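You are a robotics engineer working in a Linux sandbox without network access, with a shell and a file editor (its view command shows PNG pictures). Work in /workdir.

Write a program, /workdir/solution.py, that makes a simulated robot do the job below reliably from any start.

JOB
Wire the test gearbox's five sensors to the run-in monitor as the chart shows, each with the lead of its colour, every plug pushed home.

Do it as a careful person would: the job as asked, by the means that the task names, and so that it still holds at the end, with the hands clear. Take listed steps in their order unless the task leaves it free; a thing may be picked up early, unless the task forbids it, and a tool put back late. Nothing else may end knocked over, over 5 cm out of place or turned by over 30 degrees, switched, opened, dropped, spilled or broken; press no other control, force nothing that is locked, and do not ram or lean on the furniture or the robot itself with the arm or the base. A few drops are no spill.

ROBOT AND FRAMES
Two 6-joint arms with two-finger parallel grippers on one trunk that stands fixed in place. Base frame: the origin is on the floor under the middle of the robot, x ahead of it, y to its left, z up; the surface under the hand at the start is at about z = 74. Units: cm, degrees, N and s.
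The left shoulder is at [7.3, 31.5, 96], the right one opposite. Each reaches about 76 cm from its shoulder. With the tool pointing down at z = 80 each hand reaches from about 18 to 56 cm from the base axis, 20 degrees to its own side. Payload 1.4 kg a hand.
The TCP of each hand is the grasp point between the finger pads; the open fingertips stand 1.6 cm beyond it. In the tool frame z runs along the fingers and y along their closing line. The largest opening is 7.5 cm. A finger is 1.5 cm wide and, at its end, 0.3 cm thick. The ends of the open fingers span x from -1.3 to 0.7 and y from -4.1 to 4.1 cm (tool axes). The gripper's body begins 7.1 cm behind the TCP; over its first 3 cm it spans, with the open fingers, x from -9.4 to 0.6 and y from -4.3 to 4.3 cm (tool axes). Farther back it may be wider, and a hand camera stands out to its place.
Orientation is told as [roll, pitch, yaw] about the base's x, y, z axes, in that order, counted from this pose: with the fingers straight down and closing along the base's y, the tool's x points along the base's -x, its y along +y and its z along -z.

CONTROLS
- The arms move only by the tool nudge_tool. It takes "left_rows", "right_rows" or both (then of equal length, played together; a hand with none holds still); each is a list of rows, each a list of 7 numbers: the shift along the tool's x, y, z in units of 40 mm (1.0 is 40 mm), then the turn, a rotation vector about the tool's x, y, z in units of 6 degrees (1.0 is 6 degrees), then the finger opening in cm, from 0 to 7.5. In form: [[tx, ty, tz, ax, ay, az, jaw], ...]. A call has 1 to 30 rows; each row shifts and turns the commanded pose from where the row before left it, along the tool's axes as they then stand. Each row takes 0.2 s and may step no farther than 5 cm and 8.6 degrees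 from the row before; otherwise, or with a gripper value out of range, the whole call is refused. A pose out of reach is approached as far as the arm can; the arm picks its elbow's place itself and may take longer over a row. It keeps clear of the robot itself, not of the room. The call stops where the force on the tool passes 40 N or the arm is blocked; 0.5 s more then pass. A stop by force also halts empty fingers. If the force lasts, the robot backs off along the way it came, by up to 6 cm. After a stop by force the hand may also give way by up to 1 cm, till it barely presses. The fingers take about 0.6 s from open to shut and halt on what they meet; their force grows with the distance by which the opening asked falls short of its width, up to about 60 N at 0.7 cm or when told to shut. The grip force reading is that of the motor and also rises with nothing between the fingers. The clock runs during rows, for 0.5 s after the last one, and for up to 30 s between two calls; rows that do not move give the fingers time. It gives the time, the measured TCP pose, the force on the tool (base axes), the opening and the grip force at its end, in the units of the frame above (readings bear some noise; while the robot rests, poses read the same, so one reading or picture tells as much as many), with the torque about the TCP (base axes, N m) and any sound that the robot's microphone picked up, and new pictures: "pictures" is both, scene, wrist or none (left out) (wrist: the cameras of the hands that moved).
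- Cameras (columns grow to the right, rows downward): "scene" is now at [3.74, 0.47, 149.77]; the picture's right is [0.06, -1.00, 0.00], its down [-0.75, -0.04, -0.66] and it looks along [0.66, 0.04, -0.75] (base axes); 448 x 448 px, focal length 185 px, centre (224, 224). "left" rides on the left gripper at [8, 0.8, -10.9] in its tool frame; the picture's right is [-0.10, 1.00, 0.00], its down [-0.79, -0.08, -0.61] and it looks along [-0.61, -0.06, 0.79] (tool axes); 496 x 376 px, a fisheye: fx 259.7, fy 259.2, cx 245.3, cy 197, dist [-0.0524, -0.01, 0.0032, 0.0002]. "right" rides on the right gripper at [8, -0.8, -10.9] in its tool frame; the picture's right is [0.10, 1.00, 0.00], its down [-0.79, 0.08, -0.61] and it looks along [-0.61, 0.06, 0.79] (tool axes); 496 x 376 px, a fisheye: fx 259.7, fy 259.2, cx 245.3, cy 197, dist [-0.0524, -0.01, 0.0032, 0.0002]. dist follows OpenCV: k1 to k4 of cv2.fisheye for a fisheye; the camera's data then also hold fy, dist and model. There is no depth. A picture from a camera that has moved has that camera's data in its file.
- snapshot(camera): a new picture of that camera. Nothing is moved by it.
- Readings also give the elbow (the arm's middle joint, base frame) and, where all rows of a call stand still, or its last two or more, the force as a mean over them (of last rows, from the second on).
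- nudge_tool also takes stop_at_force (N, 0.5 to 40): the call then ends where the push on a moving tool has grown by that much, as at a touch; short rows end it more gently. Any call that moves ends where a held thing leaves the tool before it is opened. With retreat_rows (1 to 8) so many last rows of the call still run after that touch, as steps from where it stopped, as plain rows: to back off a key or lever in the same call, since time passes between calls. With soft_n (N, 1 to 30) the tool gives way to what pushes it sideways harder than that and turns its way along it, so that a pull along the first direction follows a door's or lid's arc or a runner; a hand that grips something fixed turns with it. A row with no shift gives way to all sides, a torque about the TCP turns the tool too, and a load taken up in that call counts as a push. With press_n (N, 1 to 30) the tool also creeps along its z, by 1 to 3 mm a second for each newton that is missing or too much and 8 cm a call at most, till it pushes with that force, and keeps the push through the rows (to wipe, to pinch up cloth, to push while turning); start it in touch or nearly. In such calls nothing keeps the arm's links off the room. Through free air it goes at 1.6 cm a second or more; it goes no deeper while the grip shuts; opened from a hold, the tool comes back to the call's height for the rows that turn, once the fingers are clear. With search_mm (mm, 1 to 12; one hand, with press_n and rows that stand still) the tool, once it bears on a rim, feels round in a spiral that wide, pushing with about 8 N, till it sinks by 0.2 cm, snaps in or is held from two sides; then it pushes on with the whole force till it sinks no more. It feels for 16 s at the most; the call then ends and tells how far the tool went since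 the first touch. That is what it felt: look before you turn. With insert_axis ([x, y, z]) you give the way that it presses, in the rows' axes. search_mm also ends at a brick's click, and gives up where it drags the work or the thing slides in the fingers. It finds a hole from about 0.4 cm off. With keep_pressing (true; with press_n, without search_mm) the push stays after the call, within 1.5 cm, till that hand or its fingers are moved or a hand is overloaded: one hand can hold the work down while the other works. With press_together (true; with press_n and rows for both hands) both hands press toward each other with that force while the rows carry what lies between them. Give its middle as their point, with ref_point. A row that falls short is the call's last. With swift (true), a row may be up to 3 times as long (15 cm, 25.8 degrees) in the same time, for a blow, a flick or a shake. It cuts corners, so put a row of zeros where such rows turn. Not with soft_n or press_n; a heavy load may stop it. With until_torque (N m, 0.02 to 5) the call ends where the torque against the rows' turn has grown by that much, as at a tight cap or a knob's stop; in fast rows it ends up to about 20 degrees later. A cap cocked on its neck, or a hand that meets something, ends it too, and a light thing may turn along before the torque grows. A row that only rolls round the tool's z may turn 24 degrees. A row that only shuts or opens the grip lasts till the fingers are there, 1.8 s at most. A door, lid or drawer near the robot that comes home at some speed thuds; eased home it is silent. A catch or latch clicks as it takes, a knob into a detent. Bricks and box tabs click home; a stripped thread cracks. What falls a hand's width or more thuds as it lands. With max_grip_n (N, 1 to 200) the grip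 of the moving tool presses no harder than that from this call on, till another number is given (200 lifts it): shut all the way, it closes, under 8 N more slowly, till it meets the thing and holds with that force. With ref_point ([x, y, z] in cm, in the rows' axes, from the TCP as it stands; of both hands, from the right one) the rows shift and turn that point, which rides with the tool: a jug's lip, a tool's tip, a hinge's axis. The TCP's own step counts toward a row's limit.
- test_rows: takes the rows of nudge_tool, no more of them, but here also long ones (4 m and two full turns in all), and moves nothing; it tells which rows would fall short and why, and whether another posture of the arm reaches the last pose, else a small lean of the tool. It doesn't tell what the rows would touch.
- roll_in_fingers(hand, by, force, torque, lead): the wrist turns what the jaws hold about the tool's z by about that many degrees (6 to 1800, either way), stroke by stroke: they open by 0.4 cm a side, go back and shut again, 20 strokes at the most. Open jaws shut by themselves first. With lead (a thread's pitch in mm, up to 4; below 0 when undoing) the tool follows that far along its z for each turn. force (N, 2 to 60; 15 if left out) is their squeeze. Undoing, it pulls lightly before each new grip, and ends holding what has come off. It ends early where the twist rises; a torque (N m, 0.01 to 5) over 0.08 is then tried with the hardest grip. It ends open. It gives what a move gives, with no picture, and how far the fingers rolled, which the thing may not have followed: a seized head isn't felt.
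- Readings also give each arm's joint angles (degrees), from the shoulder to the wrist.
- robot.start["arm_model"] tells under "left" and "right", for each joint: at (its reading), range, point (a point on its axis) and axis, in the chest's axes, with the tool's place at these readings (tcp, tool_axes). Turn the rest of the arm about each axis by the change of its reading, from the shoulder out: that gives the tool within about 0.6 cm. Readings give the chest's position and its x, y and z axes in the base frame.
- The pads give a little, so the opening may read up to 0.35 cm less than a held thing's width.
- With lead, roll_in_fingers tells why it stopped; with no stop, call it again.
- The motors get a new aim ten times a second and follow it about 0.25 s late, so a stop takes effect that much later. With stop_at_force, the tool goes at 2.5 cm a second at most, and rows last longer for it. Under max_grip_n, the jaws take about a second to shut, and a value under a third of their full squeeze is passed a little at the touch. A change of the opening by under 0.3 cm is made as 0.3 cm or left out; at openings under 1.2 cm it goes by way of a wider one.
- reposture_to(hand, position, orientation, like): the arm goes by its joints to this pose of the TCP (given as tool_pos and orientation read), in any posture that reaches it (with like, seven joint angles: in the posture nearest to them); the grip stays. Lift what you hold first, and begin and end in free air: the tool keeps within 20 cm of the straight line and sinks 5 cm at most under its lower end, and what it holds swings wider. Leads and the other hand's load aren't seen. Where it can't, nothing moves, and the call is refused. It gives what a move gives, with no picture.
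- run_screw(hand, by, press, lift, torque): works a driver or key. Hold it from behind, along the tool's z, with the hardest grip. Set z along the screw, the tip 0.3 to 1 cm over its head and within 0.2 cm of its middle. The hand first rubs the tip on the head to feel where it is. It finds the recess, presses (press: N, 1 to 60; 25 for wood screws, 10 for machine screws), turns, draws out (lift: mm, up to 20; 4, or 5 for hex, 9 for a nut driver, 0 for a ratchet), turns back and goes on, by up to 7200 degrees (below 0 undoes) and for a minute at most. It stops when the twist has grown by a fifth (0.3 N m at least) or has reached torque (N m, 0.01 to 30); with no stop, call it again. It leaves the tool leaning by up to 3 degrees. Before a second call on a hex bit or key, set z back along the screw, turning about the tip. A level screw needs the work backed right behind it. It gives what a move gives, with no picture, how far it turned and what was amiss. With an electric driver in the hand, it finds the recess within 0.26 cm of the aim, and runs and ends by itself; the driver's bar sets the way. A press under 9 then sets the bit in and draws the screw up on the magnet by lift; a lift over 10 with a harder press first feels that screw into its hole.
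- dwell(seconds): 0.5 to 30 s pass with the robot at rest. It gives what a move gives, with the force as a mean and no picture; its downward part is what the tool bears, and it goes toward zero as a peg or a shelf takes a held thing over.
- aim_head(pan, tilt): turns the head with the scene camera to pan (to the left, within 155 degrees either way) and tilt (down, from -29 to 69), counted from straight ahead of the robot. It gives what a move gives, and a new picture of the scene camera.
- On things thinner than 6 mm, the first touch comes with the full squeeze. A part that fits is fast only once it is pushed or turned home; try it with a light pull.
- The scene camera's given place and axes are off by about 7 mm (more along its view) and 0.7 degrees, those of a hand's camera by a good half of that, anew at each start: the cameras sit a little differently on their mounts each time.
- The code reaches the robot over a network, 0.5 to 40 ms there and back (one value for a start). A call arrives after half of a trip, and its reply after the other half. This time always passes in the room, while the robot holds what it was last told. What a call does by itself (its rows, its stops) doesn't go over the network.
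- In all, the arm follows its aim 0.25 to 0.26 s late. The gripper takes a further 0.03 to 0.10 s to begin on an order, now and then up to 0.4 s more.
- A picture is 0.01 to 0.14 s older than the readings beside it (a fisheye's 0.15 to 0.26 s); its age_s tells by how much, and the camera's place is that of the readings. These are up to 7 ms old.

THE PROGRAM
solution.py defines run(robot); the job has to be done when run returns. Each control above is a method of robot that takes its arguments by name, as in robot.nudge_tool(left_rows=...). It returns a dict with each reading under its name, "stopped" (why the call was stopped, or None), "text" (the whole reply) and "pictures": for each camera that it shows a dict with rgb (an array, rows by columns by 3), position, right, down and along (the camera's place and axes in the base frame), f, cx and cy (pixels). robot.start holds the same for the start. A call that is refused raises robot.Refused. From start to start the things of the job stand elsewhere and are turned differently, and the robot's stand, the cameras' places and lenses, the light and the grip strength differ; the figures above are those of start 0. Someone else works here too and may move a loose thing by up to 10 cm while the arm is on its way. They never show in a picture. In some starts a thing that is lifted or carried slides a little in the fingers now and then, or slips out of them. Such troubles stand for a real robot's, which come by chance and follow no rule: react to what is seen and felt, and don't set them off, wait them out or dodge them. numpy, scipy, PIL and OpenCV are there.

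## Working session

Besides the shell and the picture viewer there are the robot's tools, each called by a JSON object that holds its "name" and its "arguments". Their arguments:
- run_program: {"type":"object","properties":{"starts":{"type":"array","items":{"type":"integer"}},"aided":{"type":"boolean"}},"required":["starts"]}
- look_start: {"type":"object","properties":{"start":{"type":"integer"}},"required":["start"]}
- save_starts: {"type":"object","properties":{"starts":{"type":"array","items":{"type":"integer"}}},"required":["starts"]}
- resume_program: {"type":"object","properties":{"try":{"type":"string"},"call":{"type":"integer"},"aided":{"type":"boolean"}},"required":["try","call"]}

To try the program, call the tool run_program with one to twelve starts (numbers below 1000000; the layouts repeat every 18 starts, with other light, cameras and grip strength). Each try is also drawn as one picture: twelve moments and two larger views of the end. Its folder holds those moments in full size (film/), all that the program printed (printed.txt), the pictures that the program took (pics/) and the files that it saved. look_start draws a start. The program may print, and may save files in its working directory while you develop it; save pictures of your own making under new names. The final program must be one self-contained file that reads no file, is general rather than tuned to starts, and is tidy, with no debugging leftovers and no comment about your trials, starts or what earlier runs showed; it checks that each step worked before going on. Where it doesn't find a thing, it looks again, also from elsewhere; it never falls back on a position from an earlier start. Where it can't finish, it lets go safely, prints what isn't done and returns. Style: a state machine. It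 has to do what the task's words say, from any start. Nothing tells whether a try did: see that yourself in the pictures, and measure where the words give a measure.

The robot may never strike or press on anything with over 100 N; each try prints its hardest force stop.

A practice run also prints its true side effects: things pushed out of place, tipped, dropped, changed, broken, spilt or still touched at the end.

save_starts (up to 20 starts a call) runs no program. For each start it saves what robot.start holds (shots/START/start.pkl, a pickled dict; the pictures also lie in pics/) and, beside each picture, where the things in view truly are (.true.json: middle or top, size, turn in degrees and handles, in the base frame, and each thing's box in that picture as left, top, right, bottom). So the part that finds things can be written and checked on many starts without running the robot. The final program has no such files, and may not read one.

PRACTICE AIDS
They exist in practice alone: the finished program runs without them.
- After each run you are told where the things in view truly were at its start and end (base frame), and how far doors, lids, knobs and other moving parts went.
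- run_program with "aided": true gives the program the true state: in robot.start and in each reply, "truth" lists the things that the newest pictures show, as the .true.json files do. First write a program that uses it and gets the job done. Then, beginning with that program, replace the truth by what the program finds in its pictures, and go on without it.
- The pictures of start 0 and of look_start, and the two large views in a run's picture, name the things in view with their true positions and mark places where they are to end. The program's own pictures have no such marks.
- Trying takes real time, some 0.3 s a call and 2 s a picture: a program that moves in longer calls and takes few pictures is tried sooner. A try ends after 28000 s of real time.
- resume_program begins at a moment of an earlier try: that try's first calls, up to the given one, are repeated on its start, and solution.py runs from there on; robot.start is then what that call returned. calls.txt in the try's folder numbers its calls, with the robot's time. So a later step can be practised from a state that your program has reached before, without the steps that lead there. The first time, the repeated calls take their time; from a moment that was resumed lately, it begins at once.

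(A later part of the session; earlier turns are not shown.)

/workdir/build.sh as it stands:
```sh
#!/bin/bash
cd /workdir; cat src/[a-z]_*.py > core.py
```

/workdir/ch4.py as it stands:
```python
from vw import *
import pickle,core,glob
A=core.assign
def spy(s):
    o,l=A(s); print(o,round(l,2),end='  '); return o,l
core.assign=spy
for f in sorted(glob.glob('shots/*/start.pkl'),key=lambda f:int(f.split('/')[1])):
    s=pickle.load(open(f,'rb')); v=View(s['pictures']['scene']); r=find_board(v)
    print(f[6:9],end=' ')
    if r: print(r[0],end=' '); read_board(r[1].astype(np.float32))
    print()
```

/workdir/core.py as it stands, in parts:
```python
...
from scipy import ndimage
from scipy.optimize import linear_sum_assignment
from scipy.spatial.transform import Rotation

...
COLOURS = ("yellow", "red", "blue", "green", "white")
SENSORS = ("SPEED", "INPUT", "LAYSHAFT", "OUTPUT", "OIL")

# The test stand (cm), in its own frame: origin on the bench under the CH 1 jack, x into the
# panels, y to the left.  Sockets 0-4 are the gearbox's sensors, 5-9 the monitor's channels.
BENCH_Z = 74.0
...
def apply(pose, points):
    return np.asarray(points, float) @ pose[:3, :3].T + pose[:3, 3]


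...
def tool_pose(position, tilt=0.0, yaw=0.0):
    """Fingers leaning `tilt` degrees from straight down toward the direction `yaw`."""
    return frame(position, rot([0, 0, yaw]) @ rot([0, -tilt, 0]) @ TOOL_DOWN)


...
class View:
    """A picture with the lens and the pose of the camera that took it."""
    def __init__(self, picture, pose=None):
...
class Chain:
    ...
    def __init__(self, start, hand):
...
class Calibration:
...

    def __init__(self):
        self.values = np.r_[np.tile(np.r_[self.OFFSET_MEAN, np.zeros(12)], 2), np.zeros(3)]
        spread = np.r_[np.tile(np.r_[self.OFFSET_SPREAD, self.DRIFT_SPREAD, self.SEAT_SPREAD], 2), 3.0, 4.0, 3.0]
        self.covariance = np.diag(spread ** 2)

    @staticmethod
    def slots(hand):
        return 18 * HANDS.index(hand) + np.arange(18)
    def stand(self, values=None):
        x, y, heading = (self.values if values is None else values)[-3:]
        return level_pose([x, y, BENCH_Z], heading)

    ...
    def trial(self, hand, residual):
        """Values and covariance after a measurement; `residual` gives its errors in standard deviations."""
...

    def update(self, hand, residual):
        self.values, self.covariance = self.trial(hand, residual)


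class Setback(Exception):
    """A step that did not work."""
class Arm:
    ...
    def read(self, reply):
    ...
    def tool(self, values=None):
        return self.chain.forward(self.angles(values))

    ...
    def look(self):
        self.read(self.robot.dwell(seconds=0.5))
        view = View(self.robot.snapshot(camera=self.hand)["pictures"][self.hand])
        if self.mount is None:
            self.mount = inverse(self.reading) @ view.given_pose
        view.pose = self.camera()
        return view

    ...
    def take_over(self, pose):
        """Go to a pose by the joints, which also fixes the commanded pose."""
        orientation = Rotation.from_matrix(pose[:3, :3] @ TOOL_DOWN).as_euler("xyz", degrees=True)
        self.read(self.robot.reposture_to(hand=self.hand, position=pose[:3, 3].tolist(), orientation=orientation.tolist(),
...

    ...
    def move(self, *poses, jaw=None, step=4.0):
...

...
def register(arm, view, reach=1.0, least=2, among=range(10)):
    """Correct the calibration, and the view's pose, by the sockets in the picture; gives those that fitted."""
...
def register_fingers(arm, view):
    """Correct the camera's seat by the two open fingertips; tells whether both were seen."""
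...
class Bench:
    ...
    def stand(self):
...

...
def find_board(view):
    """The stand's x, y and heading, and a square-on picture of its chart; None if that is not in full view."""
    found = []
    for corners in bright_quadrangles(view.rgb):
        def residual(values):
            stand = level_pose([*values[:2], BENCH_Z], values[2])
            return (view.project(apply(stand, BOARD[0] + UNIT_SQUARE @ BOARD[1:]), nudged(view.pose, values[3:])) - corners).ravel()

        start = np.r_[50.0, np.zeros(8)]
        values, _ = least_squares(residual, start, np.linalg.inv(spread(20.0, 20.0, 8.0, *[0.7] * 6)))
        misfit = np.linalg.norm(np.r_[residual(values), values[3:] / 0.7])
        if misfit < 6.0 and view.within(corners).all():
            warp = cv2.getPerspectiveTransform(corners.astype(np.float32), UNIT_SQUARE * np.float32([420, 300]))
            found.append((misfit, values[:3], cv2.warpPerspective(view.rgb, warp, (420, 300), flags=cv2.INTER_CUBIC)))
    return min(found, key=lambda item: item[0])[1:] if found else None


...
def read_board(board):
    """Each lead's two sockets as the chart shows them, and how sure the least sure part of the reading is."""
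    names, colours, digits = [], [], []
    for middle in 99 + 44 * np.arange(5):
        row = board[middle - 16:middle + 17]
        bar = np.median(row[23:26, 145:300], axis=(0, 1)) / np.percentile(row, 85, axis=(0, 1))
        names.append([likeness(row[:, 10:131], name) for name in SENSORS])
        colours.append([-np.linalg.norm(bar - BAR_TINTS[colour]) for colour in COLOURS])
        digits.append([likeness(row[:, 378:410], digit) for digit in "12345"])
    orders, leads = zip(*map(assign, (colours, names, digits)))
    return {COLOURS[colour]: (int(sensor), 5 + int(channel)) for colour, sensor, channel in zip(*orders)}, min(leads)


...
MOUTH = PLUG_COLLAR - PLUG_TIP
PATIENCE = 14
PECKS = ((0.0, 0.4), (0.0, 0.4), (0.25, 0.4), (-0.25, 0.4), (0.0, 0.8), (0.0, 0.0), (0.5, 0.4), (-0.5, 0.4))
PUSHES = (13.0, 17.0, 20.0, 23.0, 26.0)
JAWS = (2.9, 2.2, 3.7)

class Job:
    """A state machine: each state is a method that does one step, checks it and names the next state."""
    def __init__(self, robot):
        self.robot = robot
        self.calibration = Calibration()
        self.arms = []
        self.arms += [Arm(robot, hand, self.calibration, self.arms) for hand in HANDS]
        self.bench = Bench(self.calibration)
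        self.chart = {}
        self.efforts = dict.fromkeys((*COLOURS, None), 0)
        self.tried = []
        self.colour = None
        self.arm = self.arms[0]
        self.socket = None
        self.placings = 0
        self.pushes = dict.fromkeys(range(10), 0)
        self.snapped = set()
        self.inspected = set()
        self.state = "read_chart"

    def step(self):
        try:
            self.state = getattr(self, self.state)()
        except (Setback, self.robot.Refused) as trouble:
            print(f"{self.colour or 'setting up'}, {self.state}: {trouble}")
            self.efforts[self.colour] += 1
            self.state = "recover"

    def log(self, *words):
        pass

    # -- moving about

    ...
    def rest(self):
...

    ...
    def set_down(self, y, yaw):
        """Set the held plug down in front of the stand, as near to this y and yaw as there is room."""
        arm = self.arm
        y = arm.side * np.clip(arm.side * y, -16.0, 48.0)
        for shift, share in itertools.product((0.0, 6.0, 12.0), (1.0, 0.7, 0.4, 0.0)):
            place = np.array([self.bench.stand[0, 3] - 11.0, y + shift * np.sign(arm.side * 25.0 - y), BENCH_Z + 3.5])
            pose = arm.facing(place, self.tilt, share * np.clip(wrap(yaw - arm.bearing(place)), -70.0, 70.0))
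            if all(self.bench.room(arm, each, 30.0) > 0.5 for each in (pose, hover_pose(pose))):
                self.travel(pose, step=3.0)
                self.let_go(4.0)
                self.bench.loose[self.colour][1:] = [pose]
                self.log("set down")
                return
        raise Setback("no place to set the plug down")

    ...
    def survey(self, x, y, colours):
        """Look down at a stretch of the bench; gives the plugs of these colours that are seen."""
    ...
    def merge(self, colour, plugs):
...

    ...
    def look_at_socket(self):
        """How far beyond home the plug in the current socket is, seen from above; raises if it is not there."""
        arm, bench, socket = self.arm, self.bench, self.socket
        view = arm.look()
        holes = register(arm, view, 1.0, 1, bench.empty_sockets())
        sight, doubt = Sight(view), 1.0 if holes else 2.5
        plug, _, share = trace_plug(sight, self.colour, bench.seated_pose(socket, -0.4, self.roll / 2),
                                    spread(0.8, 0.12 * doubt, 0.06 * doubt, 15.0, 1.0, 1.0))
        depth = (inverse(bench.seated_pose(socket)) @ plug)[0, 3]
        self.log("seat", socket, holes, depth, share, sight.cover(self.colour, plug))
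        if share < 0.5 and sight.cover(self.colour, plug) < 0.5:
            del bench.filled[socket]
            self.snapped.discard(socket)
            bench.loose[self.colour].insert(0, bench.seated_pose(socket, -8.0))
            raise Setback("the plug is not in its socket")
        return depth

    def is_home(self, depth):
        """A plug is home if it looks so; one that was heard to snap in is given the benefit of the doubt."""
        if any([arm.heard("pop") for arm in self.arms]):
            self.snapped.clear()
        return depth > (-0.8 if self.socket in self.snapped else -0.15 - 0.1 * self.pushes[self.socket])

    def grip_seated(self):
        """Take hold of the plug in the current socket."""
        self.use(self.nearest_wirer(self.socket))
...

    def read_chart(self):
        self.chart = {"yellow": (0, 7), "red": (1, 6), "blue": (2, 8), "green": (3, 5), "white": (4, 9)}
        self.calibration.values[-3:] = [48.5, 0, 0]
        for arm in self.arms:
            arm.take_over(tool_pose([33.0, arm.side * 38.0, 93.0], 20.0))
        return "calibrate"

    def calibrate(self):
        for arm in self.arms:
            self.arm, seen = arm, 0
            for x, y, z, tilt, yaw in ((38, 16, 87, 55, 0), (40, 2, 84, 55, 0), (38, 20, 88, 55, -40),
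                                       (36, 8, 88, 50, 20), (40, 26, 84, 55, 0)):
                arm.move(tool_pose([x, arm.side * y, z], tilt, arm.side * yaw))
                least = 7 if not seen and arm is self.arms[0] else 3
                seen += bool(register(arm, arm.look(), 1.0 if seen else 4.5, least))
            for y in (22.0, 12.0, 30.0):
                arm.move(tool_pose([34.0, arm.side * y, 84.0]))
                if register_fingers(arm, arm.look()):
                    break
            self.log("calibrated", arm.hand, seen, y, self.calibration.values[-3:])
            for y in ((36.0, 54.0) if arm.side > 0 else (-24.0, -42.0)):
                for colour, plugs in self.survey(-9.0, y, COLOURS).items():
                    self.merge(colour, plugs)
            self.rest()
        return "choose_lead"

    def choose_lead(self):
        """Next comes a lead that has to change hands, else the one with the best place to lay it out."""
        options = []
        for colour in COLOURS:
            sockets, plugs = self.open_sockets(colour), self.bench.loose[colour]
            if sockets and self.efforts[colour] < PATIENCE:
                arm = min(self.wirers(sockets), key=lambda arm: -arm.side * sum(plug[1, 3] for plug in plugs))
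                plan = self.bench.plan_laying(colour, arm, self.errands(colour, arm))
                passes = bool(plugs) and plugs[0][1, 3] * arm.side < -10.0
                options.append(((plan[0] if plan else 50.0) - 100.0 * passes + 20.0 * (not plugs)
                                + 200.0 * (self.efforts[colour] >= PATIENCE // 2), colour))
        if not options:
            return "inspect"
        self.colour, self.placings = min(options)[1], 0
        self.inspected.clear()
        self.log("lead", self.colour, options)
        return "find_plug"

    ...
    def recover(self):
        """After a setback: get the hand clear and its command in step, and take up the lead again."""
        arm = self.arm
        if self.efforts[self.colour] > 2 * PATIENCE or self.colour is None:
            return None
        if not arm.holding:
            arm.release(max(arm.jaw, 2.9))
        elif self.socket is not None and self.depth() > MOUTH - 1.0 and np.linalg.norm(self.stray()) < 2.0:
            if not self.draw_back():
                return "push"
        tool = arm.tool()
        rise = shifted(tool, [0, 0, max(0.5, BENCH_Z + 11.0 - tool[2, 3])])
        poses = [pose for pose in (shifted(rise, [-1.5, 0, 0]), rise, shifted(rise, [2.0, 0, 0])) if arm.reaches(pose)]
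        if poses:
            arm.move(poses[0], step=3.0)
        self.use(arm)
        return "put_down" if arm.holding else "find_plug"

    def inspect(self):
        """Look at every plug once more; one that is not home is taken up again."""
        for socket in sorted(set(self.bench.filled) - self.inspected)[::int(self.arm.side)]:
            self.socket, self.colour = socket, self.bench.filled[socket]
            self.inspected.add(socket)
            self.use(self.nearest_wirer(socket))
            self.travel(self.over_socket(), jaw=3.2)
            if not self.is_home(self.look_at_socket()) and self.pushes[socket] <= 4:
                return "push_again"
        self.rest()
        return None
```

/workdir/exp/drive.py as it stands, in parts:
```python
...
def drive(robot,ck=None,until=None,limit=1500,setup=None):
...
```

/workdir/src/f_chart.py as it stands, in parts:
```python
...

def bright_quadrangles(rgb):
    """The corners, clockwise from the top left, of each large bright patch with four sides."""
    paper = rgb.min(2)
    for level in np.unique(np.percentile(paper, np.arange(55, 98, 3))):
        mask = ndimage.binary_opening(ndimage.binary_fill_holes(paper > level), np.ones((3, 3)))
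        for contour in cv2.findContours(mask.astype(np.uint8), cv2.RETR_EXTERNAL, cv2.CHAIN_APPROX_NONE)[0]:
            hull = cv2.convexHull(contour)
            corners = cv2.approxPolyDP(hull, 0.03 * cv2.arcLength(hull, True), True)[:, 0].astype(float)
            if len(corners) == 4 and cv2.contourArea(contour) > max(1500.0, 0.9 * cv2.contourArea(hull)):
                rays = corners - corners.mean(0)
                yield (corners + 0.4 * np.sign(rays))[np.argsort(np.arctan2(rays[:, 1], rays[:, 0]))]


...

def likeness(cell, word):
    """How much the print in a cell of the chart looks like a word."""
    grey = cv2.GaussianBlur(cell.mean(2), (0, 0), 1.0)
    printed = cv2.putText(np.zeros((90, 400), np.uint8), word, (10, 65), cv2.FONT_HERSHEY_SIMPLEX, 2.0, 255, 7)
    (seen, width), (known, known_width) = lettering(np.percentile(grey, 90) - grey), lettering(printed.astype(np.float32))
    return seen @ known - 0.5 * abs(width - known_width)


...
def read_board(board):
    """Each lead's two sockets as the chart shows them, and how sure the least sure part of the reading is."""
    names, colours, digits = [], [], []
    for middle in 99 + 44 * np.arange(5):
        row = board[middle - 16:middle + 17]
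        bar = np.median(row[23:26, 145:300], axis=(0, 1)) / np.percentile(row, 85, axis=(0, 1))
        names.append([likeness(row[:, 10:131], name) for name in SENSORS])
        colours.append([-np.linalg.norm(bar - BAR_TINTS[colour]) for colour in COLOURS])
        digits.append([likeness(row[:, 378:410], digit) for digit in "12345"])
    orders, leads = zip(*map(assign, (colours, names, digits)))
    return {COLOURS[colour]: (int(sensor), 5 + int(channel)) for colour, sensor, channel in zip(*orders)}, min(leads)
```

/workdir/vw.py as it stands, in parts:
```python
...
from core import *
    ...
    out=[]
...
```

View /workdir/v/m.png

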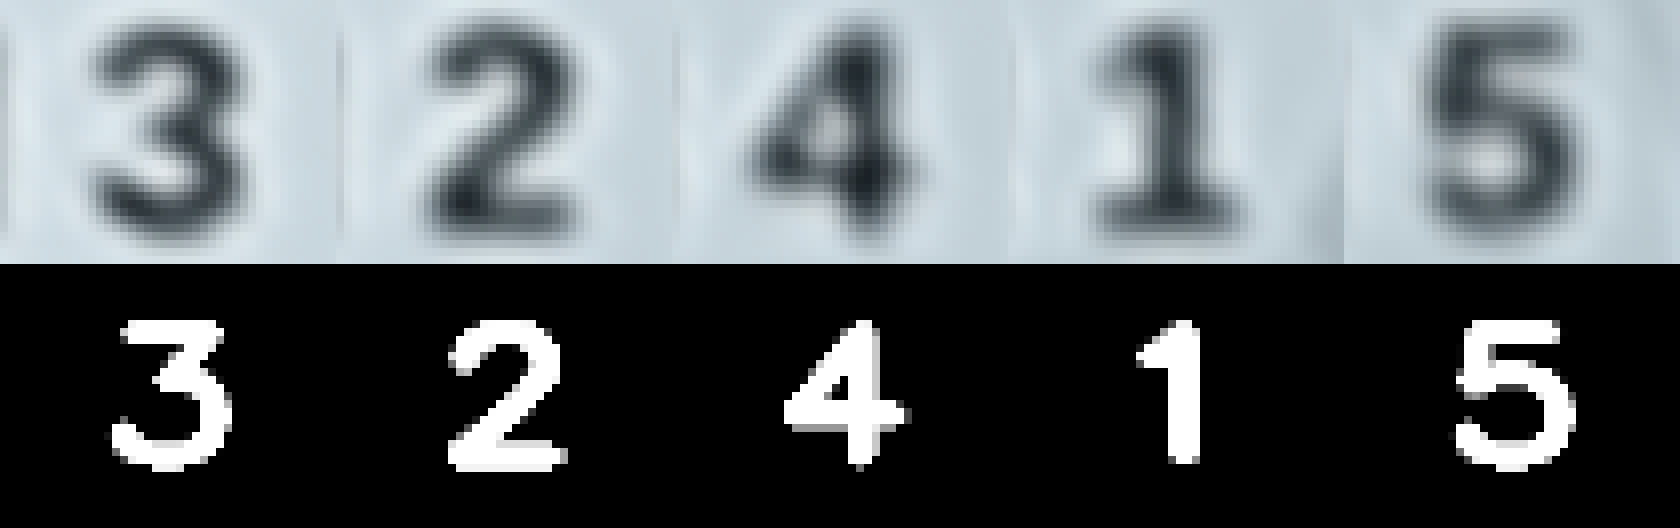

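```bash
cd /workdir && python - <<'E'
s=open('src/f_chart.py').read()
s=s.replace('''

def bright_quadrangles''','''DIGIT_STROKES = (
    ((4, 8), (12, 4), (12, 26), (4, 26), (19, 26)),
    ((5, 7), (7, 4), (12, 3), (17, 5), (19, 9), (16, 14), (7, 21), (5, 26), (19, 26)),
    ((5, 7), (7, 4), (12, 3), (17, 5), (18, 9), (16, 13), (11, 15), (17, 17), (19, 21), (17, 25), (12, 27), (7, 25), (5, 23)),
    ((15, 27), (15, 4), (13, 4), (3, 20), (20, 20)),
    ((18, 4), (6, 4), (5, 14), (11, 12), (17, 15), (19, 20), (17, 25), (11, 27), (6, 25), (4, 23)))


def bright_quadrangles''',1)
s=s.replace('''def likeness(cell, word):''','''def digit_likeness(cell, strokes):
    """How much the print in a cell of the chart looks like a digit."""
    drawn = cv2.polylines(np.ones((31, 24), np.float32), [np.array(strokes, np.int32)], False, 0.0, 3)
    return cv2.matchTemplate(cell.mean(2), cv2.GaussianBlur(drawn, (0, 0), 1.5), cv2.TM_CCOEFF_NORMED).max()


def word_likeness(cell, word):''')
s=s.replace("names.append([likeness(","names.append([word_likeness(")
s=s.replace('''digits.append([likeness(row[:, 378:410], digit) for digit in "12345"])''','''digits.append([digit_likeness(board[middle - 20:middle + 20, 375:411], strokes) for strokes in DIGIT_STROKES])''')
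open('src/f_chart.py','w').write(s)
E
./build.sh; python ch4.py
```

```text
0/s [47.73 -3.51  0.4 ] [0 1 2 3 4] 0.48  [0 1 2 3 4] 0.73  [2 1 3 0 4] 0.4  
1/s [48.14 -1.75  0.13] [0 1 2 3 4] 0.52  [0 1 2 3 4] 0.93  [2 1 3 0 4] 0.38  
2/s [47.35 -3.21 -0.69] [0 1 2 3 4] 0.75  [0 1 2 3 4] 1.16  [2 1 3 0 4] 0.42  
3/s 
4/s [48.94  1.35  1.08] [0 1 2 3 4] 0.54  [0 1 2 3 4] 0.77  [2 1 3 0 4] 0.31  
5/s [47.02 -2.24 -0.16] [0 1 2 3 4] 0.63  [0 1 2 3 4] 0.96  [2 1 3 0 4] 0.3  
6/s [48.26 -2.15  0.24] [0 1 2 3 4] 0.46  [0 1 2 3 4] 0.75  [2 1 3 0 4] 0.3  
7/s [47.01 -3.52  0.68] [0 1 2 3 4] 0.66  [0 1 2 3 4] 1.03  [2 1 3 0 4] 0.39  
8/s [47.6  -3.02  0.62] [0 1 2 3 4] 0.55  [0 1 2 3 4] 1.15  [2 1 3 0 4] 0.25  
9/s [47.2  -2.76  0.39] [0 1 2 3 4] 0.82  [0 1 2 3 4] 1.17  [2 1 3 0 4] 0.38  
10/ [48.09  3.32  0.04] [0 1 2 3 4] 0.68  [0 1 2 3 4] 0.95  [2 1 3 0 4] 0.44  
11/ [47.56 -0.88 -0.87] [0 1 2 3 4] 0.68  [0 1 2 3 4] 0.98  [2 1 3 0 4] 0.39  
12/ [48.27 -3.89  1.04] [0 1 2 3 4] 0.57  [0 1 2 3 4] 1.01  [2 1 3 0 4] 0.45  
13/ [46.94 -3.26  0.89] [0 1 2 3 4] 0.81  [0 1 2 3 4] 0.95  [2 1 3 0 4] 0.42  
14/ [46.98 -3.52  0.7 ] [0 1 2 3 4] 0.6  [0 1 2 3 4] 0.84  [2 1 3 0 4] 0.37  
15/ 
16/ [47.83  1.55  0.31] [0 1 2 3 4] 0.78  [0 1 2 3 4] 0.91  [2 1 3 0 4] 0.39  
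17/ [48.6  -4.75  1.1 ] [0 1 2 3 4] 0.65  [0 1 2 3 4] 0.9  [2 1 3 0 4] 0.51  
```

```bash
cd /workdir && python - <<'E'
s=open('src/g_job.py').read()
old=s[s.index("    def read_chart(self):"):s.index("    def choose_lead(self):")]
new='''    def read_chart(self):
        """With the arms out of the way, find the chart's board, which also places the stand, and read it."""
        for arm in self.arms:
            arm.take_over(tool_pose([33.0, arm.side * (38.0 + 5.0 * self.efforts[None]), 93.0], 20.0))
        sightings = []
        for pan, tilt in HEAD_VIEWS:
            sightings += find_board(View(self.robot.aim_head(pan=pan, tilt=tilt)["pictures"]["scene"]))
            if len(sightings) >= 2:
                place, board = (np.mean(part, axis=0) for part in zip(*sightings))
                chart, certainty = read_board(board)
                self.log("chart", chart, certainty, [place for place, _ in sightings])
                if certainty > 0.15:
                    self.chart = chart
                    self.calibration.restart(place)
                    return "calibrate"
        raise Setback("the chart cannot be read")

    def calibrate(self):
        """Show each hand's camera the sockets from several sides, and its own fingertips; then look for the leads."""
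        for arm in self.arms:
            self.arm, seen, stand = arm, 0, self.bench.stand
            for x, y, z, tilt, yaw in CALIBRATION_VIEWS:
                arm.move(tool_pose(apply(stand, [x, 2.0 + arm.side * y, z]), tilt, arm.side * yaw))
                seen += bool(register(arm, arm.look(), 1.0 if seen else 4.5, 3 if seen else 5))
            if seen < 3:
                raise Setback("the sockets are not seen")
            for y in (22.0, 12.0, 30.0):
                arm.move(tool_pose(apply(stand, [-14.0, 2.0 + arm.side * y, 10.0])))
                if register_fingers(arm, arm.look()):
                    break
            self.log("calibrated", arm.hand, seen, y, self.calibration.values[-3:])
            for y in ((36.0, 54.0) if arm.side > 0 else (-24.0, -42.0)):
                for colour, plugs in self.survey(-9.0, y, COLOURS).items():
                    self.merge(colour, plugs)
            self.rest()
        return "choose_lead"

'''
s=s.replace(old,new)
s=s.replace('''PATIENCE = 14
''','''PATIENCE = 14
HEAD_VIEWS = ((5.0, 60.0), (14.0, 54.0), (0.0, 50.0), (-12.0, 45.0), (25.0, 50.0), (-30.0, 40.0), (0.0, 35.0))
CALIBRATION_VIEWS = ((-10, 16, 13, 55, 0), (-8, 2, 10, 55, 0), (-10, 20, 14, 55, -40), (-12, 8, 14, 50, 20), (-8, 26, 10, 55, 0))
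''')
s=s.replace('''            self.efforts[self.colour] += 1
            self.state = "recover"
''','''            self.efforts[self.colour] += 1
            self.state = "finish" if self.efforts[self.colour] > (2 * PATIENCE if self.colour else 3) else "recover"
''')
s=s.replace('''        if self.efforts[self.colour] > 2 * PATIENCE or self.colour is None:
            return None
''','''        if self.colour is None:
            return "read_chart"
''')
s=s.replace('''                return "push_again"
        self.rest()
        return None''','''                return "push_again"
        return "finish"

    def finish(self):
        """Let go of anything held, take the hands clear and tell what is not done."""
        arm = self.arm
        if arm.holding:
            self.attempt(self.set_down, arm.tool()[1, 3], 0.0)
        if arm.holding or arm.tool()[2, 3] < BENCH_Z + 9.0:
            self.attempt(self.let_go)
        if self.colour:
            self.attempt(self.rest)
        undone = [] if self.chart else ["the chart was not read, so nothing is wired"]
        for colour, sockets in self.chart.items():
            undone += [f"the {colour} lead is not home in {SOCKET_NAMES[socket]}" for socket in sockets if socket not in self.home]
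        print("Not done: " + "; ".join(undone) if undone else "All five leads are wired as the chart shows.")
        return None
''')
s=s.replace('''    def log(self, *words):''','''    def attempt(self, action, *arguments):
        try:
            action(*arguments)
        except (Setback, self.robot.Refused) as trouble:
            print(f"finishing: {trouble}")

    def log(self, *words):''')
s=s.replace('''        self.snapped = set()
''','''        self.snapped = set()
        self.home = set()
''')
s=s.replace('''            self.snapped.clear()
        return depth > (-0.8 if self.socket in self.snapped else -0.15 - 0.1 * self.pushes[self.socket])
''','''            self.snapped.clear()
        if depth > (-0.8 if self.socket in self.snapped else -0.15 - 0.1 * self.pushes[self.socket]):
            self.home.add(self.socket)
        return self.socket in self.home
''')
s=s.replace('''        arm, bench, socket = self.arm, self.bench, self.socket
        view = arm.look()
''','''        arm, bench, socket = self.arm, self.bench, self.socket
        self.home.discard(socket)
        view = arm.look()
''')
open('src/g_job.py','w').write(s)

s=open('src/f_chart.py').read()
s=s.replace('''"""The stand's x, y and heading, and a square-on picture of its chart; None if that is not in full view."""''','''"""The stand's x, y and heading with a square-on picture of its chart, in a list; empty if it is not in full view."""''')
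s=s.replace("return min(found, key=lambda item: item[0])[1:] if found else None","return [item[1:] for item in sorted(found, key=lambda item: item[0])[:1]]")
s=s.replace("board):\n    \"\"\"Each lead's two sockets as the chart shows them, and how sure the least sure part of the reading is.\"\"\"\n    names, colours, digits = [], [], []","board):\n    \"\"\"Each lead's two sockets as the chart shows them, and how sure the least sure part of the reading is.\"\"\"\n    board, names, colours, digits = board.astype(np.float32), [], [], []")
open('src/f_chart.py','w').write(s)

s=open('src/a_geom.py').read()
s=s.replace('''SENSORS = ("SPEED", "INPUT", "LAYSHAFT", "OUTPUT", "OIL")
''','''SENSORS = ("SPEED", "INPUT", "LAYSHAFT", "OUTPUT", "OIL")
SOCKET_NAMES = (*SENSORS, "CH 1", "CH 2", "CH 3", "CH 4", "CH 5")
''').replace("from scipy.optimize import linear_sum_assignment\n","")
open('src/a_geom.py','w').write(s)

s=open('src/b_arm.py').read()
s=s.replace('''    def __init__(self):
        self.values = np.r_[np.tile(np.r_[self.OFFSET_MEAN, np.zeros(12)], 2), np.zeros(3)]
        spread = np.r_[np.tile(np.r_[self.OFFSET_SPREAD, self.DRIFT_SPREAD, self.SEAT_SPREAD], 2), 3.0, 4.0, 3.0]
        self.covariance = np.diag(spread ** 2)
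''','''    def __init__(self):
        self.restart(np.zeros(3))

    def restart(self, stand):
        self.values = np.r_[np.tile(np.r_[self.OFFSET_MEAN, np.zeros(12)], 2), stand]
        self.covariance = spread(*np.tile(np.r_[self.OFFSET_SPREAD, self.DRIFT_SPREAD, self.SEAT_SPREAD], 2), 1.5, 1.5, 1.5)
''')
s=s.replace('''
    def update(self, hand, residual):
        self.values, self.covariance = self.trial(hand, residual)
''','')
open('src/b_arm.py','w').write(s)
E
cat > src/h_run.py <<'E'


def run(robot):
    job = Job(robot)
    while job.state:
        job.step()
E
cat > src/0_head.txt <<'E'
"""Wire the test gearbox's five sensors to the run-in monitor as the chart shows.

The head camera reads the chart and places the test stand.  The hand cameras then calibrate each arm
on the row of sockets, and keep doing so while it works.  For each lead, a hand lifts one plug till the
other dangles and lays that where it can be gripped from behind; each plug is then aimed by sight, slid
into its hole, twisted and pushed till it snaps, and looked at.  `Job` is the state machine.
"""
E
cat > final.py <<'E'
import re
s=open('/workdir/src/0_head.txt').read()+open('/workdir/core.py').read()
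s=s.replace('''    def log(self, *words):
        pass

''','')
s=''.join(l for l in s.splitlines(True) if not l.lstrip().startswith('self.log('))
open('/workdir/final_solution.py','w').write(s); compile(s,'x','exec'); print(len(s.splitlines()),'lines')
E
./build.sh; grep -n "\.update(\|linear_sum" core.py; python final.py; cat dev.py | head -90
cat > solution.py <<'E'
import sys
sys.path[:0]=['/workdir','/workdir/exp']
from drive import drive
def run(robot): drive(robot,limit=900)
E
```

```text
1786 lines
"""Development harness: logs calls, saves checkpoints."""
import pickle, copyreg, io, os, cv2, numpy as np, time, sys
np.set_printoptions(precision=2,suppress=True,linewidth=200)
def pack(r):
    if not isinstance(r,dict) or not r.get('pictures'): return r
    r=dict(r); r['pictures']={k:dict(p,rgb=cv2.imencode('.png',p['rgb'])[1].tobytes()) for k,p in r['pictures'].items()}
    return r
def unpack(r):
    if not isinstance(r,dict) or not r.get('pictures'): return r
    r=dict(r); r['pictures']={k:dict(p,rgb=cv2.imdecode(np.frombuffer(p['rgb'],np.uint8),1)) for k,p in r['pictures'].items()}
    return r
class Tap:
    def __init__(self,robot,n=0):
        self._r=robot; self.n=n; self.start=robot.start; self.Refused=robot.Refused; self.truth=robot.start.get('truth')
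        self._f=open('log.pkl','wb'); pickle.dump((n,'start',{},pack(robot.start)),self._f)
    def __getattr__(self,name):
        if name.startswith('_'): raise AttributeError(name)
        f=getattr(self._r,name)
        def call(**kw):
            self.n+=1
            try: r=f(**kw)
            except self.Refused as e:
                pickle.dump((self.n,name,kw,str(e)),self._f); self._f.flush(); raise
            if r.get('truth'): self.truth=r['truth']
            pickle.dump((self.n,name,kw,pack(r)),self._f); self._f.flush()
            return r
        return call
class Refused(Exception): pass
class Replay:
    """Feeds logged replies."""
    Refused=Refused
    def __init__(self,folder,n=0):
        self.log={e[0]:e for e in read_log(folder)}; self.n=n; self.start=unpack(self.log[min(self.log)][3]); self.truth=None
    def __getattr__(self,name):
        if name.startswith('_'): raise AttributeError(name)
        def call(**kw):
            self.n+=1
            if self.n not in self.log: raise EOFError
            n,nm,k,r=self.log[self.n]
            if nm!=name: raise EOFError(f'call {n}: logged {nm}, asked {name}')
            if isinstance(r,str): raise Refused(r)
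            if r.get('truth'): self.truth=r['truth']
            return unpack(r)
        return call
def read_log(folder):
    out=[]
    with open(os.path.join(folder,'log.pkl'),'rb') as f:
        while True:
            try: out.append(pickle.load(f))
            except Exception: return out
class _P(pickle.Pickler):
    def persistent_id(self,o): return 'robot' if isinstance(o,(Tap,Replay)) else None
def save(tap,state,name=''):
    os.makedirs('ck',exist_ok=True)
    with open(f'ck/{tap.n:04d}{"_"+name if name else ""}.pkl','wb') as f: _P(f).dump(state)
def load(path,tap):
    class U(pickle.Unpickler):
        def persistent_load(self,p): return tap
    return U(open(path,'rb')).load()
def plugs(tap,colour):
    out=[]
    for t in tap.truth or []:
        if t['name']==colour+' plug': out.append(t)
    return out
def show(tag,a,goal=None):
    t=a.tool(); s=f'{a.robot.n} {tag} pos {t[:3,3]} w {a.width} F {a.force}'
    from core import rotvec
    if goal is not None: s+=f' err {t[:3,3]-goal[:3,3]} {rotvec(t[:3,:3]@goal[:3,:3].T)}'
    print(s)
def tr(tap,colour): print('   ',[(t['centre'],t['yaw']-90,t.get('tilt')) for t in plugs(tap,colour)])
def notes(a): return [l for l in a.reply['text'].split('\n') if not l.startswith(('left','right','time','chest','head','stops so'))]
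```

{"name": "run_program", "arguments": {"starts": [0,4,6,10], "aided": true}}

```text
start 0: the program ran to its end; ended at 1497 s after 896 calls; force stops 6, the hardest at 46 N; side effects: none; picture: runs/031_start0/film.png
truly, at the start (base frame, cm): yellow lead middle [55.6, -32.2, 74.3]; yellow plug middle [37.6, -28.8, 74.7], turned -81.0 degrees; yellow plug middle [38.4, -33.5, 74.7], turned -81.0 degrees; red lead middle [65.4, 47.9, 74.3]; red plug middle [47.8, 51.6, 74.7], turned -94.0 degrees; red plug middle [47.4, 46.8, 74.7], turned -94.0 degrees; blue lead middle [52.2, -49.5, 74.3]; blue plug middle [35.9, -41.8, 74.7], turned -108.0 degrees; blue plug middle [34.4, -46.4, 74.7], turned -108.0 degrees; green lead middle [52.2, 36.1, 74.3]; green plug middle [35.5, 40.1, 74.7], turned -109.0 degrees; green plug middle [33.9, 35.6, 74.7], turned -109.0 degrees; white lead middle [54.3, 56.7, 74.3]; white plug middle [36.5, 59.9, 74.7], turned -92.0 degrees; white plug middle [36.3, 55.1, 74.7], turned -92.0 degrees
truly, at the end (base frame, cm): yellow lead middle [38.3, 7.8, 77.8]; yellow plug middle [48.0, -13.4, 79.0], turned 108.0 degrees; yellow plug middle [48.0, 27.8, 79.0], turned -90.0 degrees; red lead middle [34.7, 6.9, 77.1]; red plug middle [48.0, -8.2, 79.0], turned -90.0 degrees; red plug middle [48.0, 22.6, 79.0], turned -90.0 degrees; blue lead middle [33.8, -1.6, 76.5]; blue plug middle [48.0, 17.2, 79.0], turned 90.0 degrees; blue plug middle [47.8, -18.6, 79.0], turned -88.0 degrees; green lead middle [31.1, 2.6, 76.2]; green plug middle [48.0, -3.0, 79.0], turned 90.0 degrees; green plug middle [48.0, 11.6, 79.0], turned 84.0 degrees; white lead middle [34.4, -8.7, 76.6]; white plug middle [48.0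, 6.0, 79.0], turned -90.0 degrees; white plug middle [48.0, -23.8, 79.0], turned 89.0 degrees
196 white, push: stopped in row 15 (left hand): the arm was blocked; the commanded pose is now the measured one
207 white, push: stopped in row 16 (left hand): the arm was blocked; the commanded pose is now the measured one
307 white, aim: the pin does not find its hole
345 white, push: stopped in row 13 (left hand): the arm was blocked; the commanded pose is now the measured one
358 white, push_again: the fingers did not get the plug
396 blue, take_plug: the fingers shut to 1.88 cm, so not on the plug alone
413 blue, take_plug: the fingers shut to 1.99 cm, so not on the plug alone
434 blue, take_plug: the fingers shut to 1.96 cm, so not on the plug alone
457 blue, take_plug: the fingers shut to 1.93 cm, so not on the plug alone
478 blue, take_plug: the fingers shut to 1.79 cm, so not on the plug alone
497 blue, take_plug: the fingers shut to 1.88 cm, so not on the plug alone
588 blue, push: stopped in row 15 (left hand): the arm was blocked; the commanded pose is now the measured one
639 red, push: stopped in row 9 (left hand): the force on the tool passed its limit at 46 N (the readings are from
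650 red, push: stopped in row 10 (left hand): the force on the tool passed its limit at 43 N (the readings are fro
663 red, push: stopped in row 8 (left hand): the force on the tool passed its limit at 44 N (the readings are from
674 red, push: stopped in row 9 (left hand): the force on the tool passed its limit at 43 N (the readings are from
685 red, push: stopped in row 8 (left hand): the force on the tool passed its limit at 44 N (the readings are from
712 red, push: stopped in row 15 (left hand): the arm was blocked; the commanded pose is now the measured one
761 green, push: stopped in row 12 (left hand): the force on the tool passed its limit at 40 N (the readings are f
804 green, push: stopped in row 15 (left hand): the arm was blocked; the commanded pose is now the measured one
815 green, push: stopped in row 16 (left hand): the arm was blocked; the commanded pose is now the measured one
826 red, inspect: the plug is not in its socket
852 red, push: stopped in row 14 (left hand): the arm was blocked; the commanded pose is now the measured one
890 white, push: stopped in row 12 (right hand): the arm was blocked; the commanded pose is now the measured one
896 All five leads are wired as the chart shows.
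896 END None 10 {'yellow': 1, 'red': 2, 'blue': 8, 'green': 1, 'white': 4, None: 0} 896 calls 1537 s 54 cpu

start 4: the program ran to its end; ended at 1593 s after 905 calls; force stops 2, the hardest at 43 N; side effects: rig white lead a is still touched; picture: runs/031_start4/film.png
truly, at the start (base frame, cm): yellow lead middle [57.2, -25.5, 74.3]; yellow plug middle [39.0, -27.1, 74.7], turned -61.0 degrees; yellow plug middle [41.4, -31.3, 74.7], turned -61.0 degrees; red lead middle [62.3, 51.5, 74.3]; red plug middle [44.6, 54.8, 74.7], turned -93.0 degrees; red plug middle [44.3, 50.0, 74.7], turned -93.0 degrees; blue lead middle [56.7, -42.1, 74.3]; blue plug middle [38.7, -42.7, 74.7], turned -80.0 degrees; blue plug middle [39.5, -47.4, 74.7], turned -80.0 degrees; green lead middle [57.4, 42.3, 74.3]; green plug middle [39.9, 44.5, 74.7], turned -97.0 degrees; green plug middle [39.3, 39.8, 74.7], turned -97.0 degrees; white lead middle [53.9, 60.7, 74.3]; white plug middle [36.1, 63.6, 74.7], turned -92.0 degrees; white plug middle [35.9, 58.8, 74.7], turned -92.0 degrees
truly, at the end (base frame, cm): yellow lead middle [39.2, 11.0, 76.4]; yellow plug middle [48.0, -8.4, 79.0], turned 86.0 degrees; yellow plug middle [48.0, 32.8, 79.0], turned 90.0 degrees; red lead middle [33.3, 13.7, 76.3]; red plug middle [48.0, -3.2, 79.0], turned -90.0 degrees; red plug middle [48.0, 27.6, 79.0], turned 103.0 degrees; blue lead middle [34.0, 3.8, 76.0]; blue plug middle [48.0, 22.2, 79.0], turned 90.0 degrees; blue plug middle [48.0, -13.6, 79.0], turned 83.0 degrees; green lead middle [31.8, 11.1, 76.2]; green plug middle [48.0, 16.6, 79.0], turned 93.0 degrees; green plug middle [48.0, 2.0, 79.0], turned 90.0 degrees; white lead middle [38.5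, -4.5, 75.2]; white plug middle [49.3, -30.0, 74.8], turned 9.0 degrees; white plug middle [35.0, 14.3, 75.0], turned 117.0 degrees
101 yellow, push: stopped in row 12 (left hand): the arm was blocked; the commanded pose is now the measured one
129 yellow, push: stopped in row 16 (left hand): the arm was blocked; the commanded pose is now the measured one
191 blue, push: stopped in row 16 (right hand): the arm was blocked; the commanded pose is now the measured one
204 blue, push: stopped in row 14 (left hand): the arm was blocked; the commanded pose is now the measured one
236 blue, push: stopped in row 16 (left hand): the arm was blocked; the commanded pose is now the measured one
326 green, push: stopped in row 15 (left hand): the arm was blocked; the commanded pose is now the measured one
416 red, push: stopped in row 6 (left hand): the force on the tool passed its limit at 43 N (the readings are from
428 red, push: stopped in row 14 (left hand): the arm was blocked; the commanded pose is now the measured one
439 red, push: stopped in row 14 (left hand): the arm was blocked; the commanded pose is now the measured one
481 white, take_plug: the fingers shut to 1.15 cm, so not on the plug alone
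666 white, aim: the pin does not find its hole
858 white, aim: the pin does not find its hole
872 white, take_plug: stopped in row 3 (right hand): the force on the tool passed its limit at 40 N (the readings 
905 END lay_out 8 {'yellow': 1, 'red': 1, 'blue': 1, 'green': 1, 'white': 12, None: 0} 905 calls 1930 s 59 cpu

start 6: the program ran to its end; ended at 1396 s after 804 calls; force stops 0; side effects: none; picture: runs/031_start6/film.png
truly, at the start (base frame, cm): yellow lead middle [49.3, -33.5, 74.3]; yellow plug middle [35.8, -21.6, 74.7], turned -124.0 degrees; yellow plug middle [33.1, -25.6, 74.7], turned -124.0 degrees; red lead middle [63.5, 52.0, 74.4]; red plug middle [46.2, 48.9, 74.7], turned -66.0 degrees; red plug middle [46.6, 45.5, 74.7], turned -76.0 degrees; blue lead middle [62.5, -33.7, 74.3]; blue plug middle [47.8, -42.9, 74.7], turned -59.0 degrees; blue plug middle [50.3, -47.0, 74.7], turned -59.0 degrees; green lead middle [55.3, 35.6, 74.3]; green plug middle [40.3, 35.5, 74.7], turned -116.0 degrees; green plug middle [38.2, 31.2, 74.7], turned -116.0 degrees; white lead middle [52.4, 49.5, 74.3]; white plug middle [34.4, 51.4, 74.7], turned -87.0 degrees; white plug middle [34.6, 46.6, 74.7], turned -88.0 degrees
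truly, at the end (base frame, cm): yellow lead middle [39.8, 3.1, 77.6]; yellow plug middle [48.0, 27.8, 79.0], turned 91.0 degrees; yellow plug middle [48.0, -13.4, 79.0], turned -68.0 degrees; red lead middle [34.1, 6.3, 77.0]; red plug middle [48.0, 22.6, 79.0], turned -90.0 degrees; red plug middle [48.0, -8.2, 79.0], turned 88.0 degrees; blue lead middle [33.1, -1.3, 77.0]; blue plug middle [48.0, 17.2, 79.0], turned 90.0 degrees; blue plug middle [48.0, -18.6, 79.0], turned -90.0 degrees; green lead middle [32.2, 8.6, 76.9]; green plug middle [48.0, 11.6, 79.0], turned -90.0 degrees; green plug middle [48.0, -3.0, 79.0], turned 90.0 degrees; white lead middle [34.9, -8.8, 77.3]; white plug middle [48.0, -23.8, 79.0], turned -95.0 degrees; white plug middle [48.0, 6.0, 79.0], turned 90.0 degrees
105 yellow, push: stopped in row 13 (left hand): the arm was blocked; the commanded pose is now the measured one
185 white, push: stopped in row 15 (left hand): the arm was blocked; the commanded pose is now the measured one
196 white, push: stopped in row 16 (left hand): the arm was blocked; the commanded pose is now the measured one
244 white, push: stopped in row 11 (left hand): the arm was blocked; the commanded pose is now the measured one
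310 red, push: stopped in row 13 (left hand): the arm was blocked; the commanded pose is now the measured one
341 red, push: stopped in row 15 (left hand): the arm was blocked; the commanded pose is now the measured one
392 green, push: stopped in row 15 (left hand): the arm was blocked; the commanded pose is now the measured one
409 green, take_plug: the fingers shut to 1.89 cm, so not on the plug alone
422 green, take_plug: the fingers shut to 0.0 cm, so not on the plug alone
595 green, push: stopped in row 15 (left hand): the arm was blocked; the commanded pose is now the measured one
661 blue, take_plug: the plug does not lie as it was seen
723 blue, push: stopped in row 13 (right hand): the arm was blocked; the commanded pose is now the measured one
736 blue, push: stopped in row 13 (right hand): the arm was blocked; the commanded pose is now the measured one
752 blue, push: stopped in row 11 (right hand): the arm was blocked; the commanded pose is now the measured one
766 blue, push: stopped in row 14 (right hand): the arm was blocked; the commanded pose is now the measured one
804 All five leads are wired as the chart shows.
804 END None 10 {'yellow': 1, 'red': 1, 'blue': 2, 'green': 10, 'white': 1, None: 0} 804 calls 1599 s 55 cpu

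start 10: the program ran to its end; ended at 1177 s after 699 calls; force stops 0; side effects: rig green lead a on the floor; rig green lead b on the floor; picture: runs/031_start10/film.png
truly, at the start (base frame, cm): yellow lead middle [58.0, -28.0, 74.7]; yellow plug middle [42.4, -22.8, 74.7], turned -77.0 degrees; yellow plug middle [43.5, -27.5, 74.7], turned -77.0 degrees; red lead middle [63.1, 52.7, 74.4]; red plug middle [45.3, 55.9, 74.7], turned -98.0 degrees; red plug middle [45.3, 51.0, 74.7], turned -91.0 degrees; blue lead middle [57.9, -33.3, 74.5]; blue plug middle [41.3, -40.3, 74.7], turned -59.0 degrees; blue plug middle [43.7, -44.4, 74.7], turned -60.0 degrees; green lead middle [56.0, 42.2, 74.3]; green plug middle [41.2, 38.5, 74.7], turned -96.0 degrees; green plug middle [41.7, 33.1, 74.7], turned -92.0 degrees; white lead middle [54.3, 55.9, 74.3]; white plug middle [36.6, 59.8, 74.7], turned -94.0 degrees; white plug middle [36.4, 54.9, 74.7], turned -94.0 degrees
truly, at the end (base frame, cm): yellow lead middle [39.4, 11.8, 77.3]; yellow plug middle [48.0, -8.4, 79.0], turned -90.0 degrees; yellow plug middle [48.0, 32.8, 79.0], turned 90.0 degrees; red lead middle [33.7, 10.3, 76.7]; red plug middle [47.9, 27.6, 79.0], turned 90.0 degrees; red plug middle [48.0, -3.2, 79.0], turned 86.0 degrees; blue lead middle [33.2, 5.1, 76.5]; blue plug middle [48.0, -13.6, 79.0], turned 121.0 degrees; blue plug middle [48.0, 22.2, 79.0], turned -91.0 degrees; white lead middle [35.1, -3.6, 77.1]; white plug middle [48.0, -18.8, 79.0], turned 91.0 degrees; white plug middle [48.0, 11.0, 79.0], turned 90.0 degrees
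106 yellow, push: stopped in row 13 (left hand): the arm was blocked; the commanded pose is now the measured one
166 yellow, push: stopped in row 13 (left hand): the arm was blocked; the commanded pose is now the measured one
179 yellow, push: stopped in row 14 (left hand): the arm was blocked; the commanded pose is now the measured one
219 yellow, push: stopped in row 15 (left hand): the arm was blocked; the commanded pose is now the measured one
294 red, push: stopped in row 17 (right hand): the arm was blocked; the commanded pose is now the measured one
306 red, push_again: the fingers did not get the plug
338 red, push: stopped in row 15 (left hand): the arm was blocked; the commanded pose is now the measured one
357 green, lay_out: the hand did not get where it was sent
358 green, recover: the hand did not get where it was sent
469 blue, push: stopped in row 15 (right hand): the arm was blocked; the commanded pose is now the measured one
606 white, push: stopped in row 16 (left hand): the arm was blocked; the commanded pose is now the measured one
679 red, push: stopped in row 13 (left hand): the arm was blocked; the commanded pose is now the measured one
690 red, push: stopped in row 14 (left hand): the arm was blocked; the commanded pose is now the measured one
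699 Not done: the green lead is not home in OUTPUT; the green lead is not home in CH 1
699 END None 8 {'yellow': 4, 'red': 2, 'blue': 0, 'green': 18, 'white': 2, None: 0} 699 calls 1137 s 58 cpu
```

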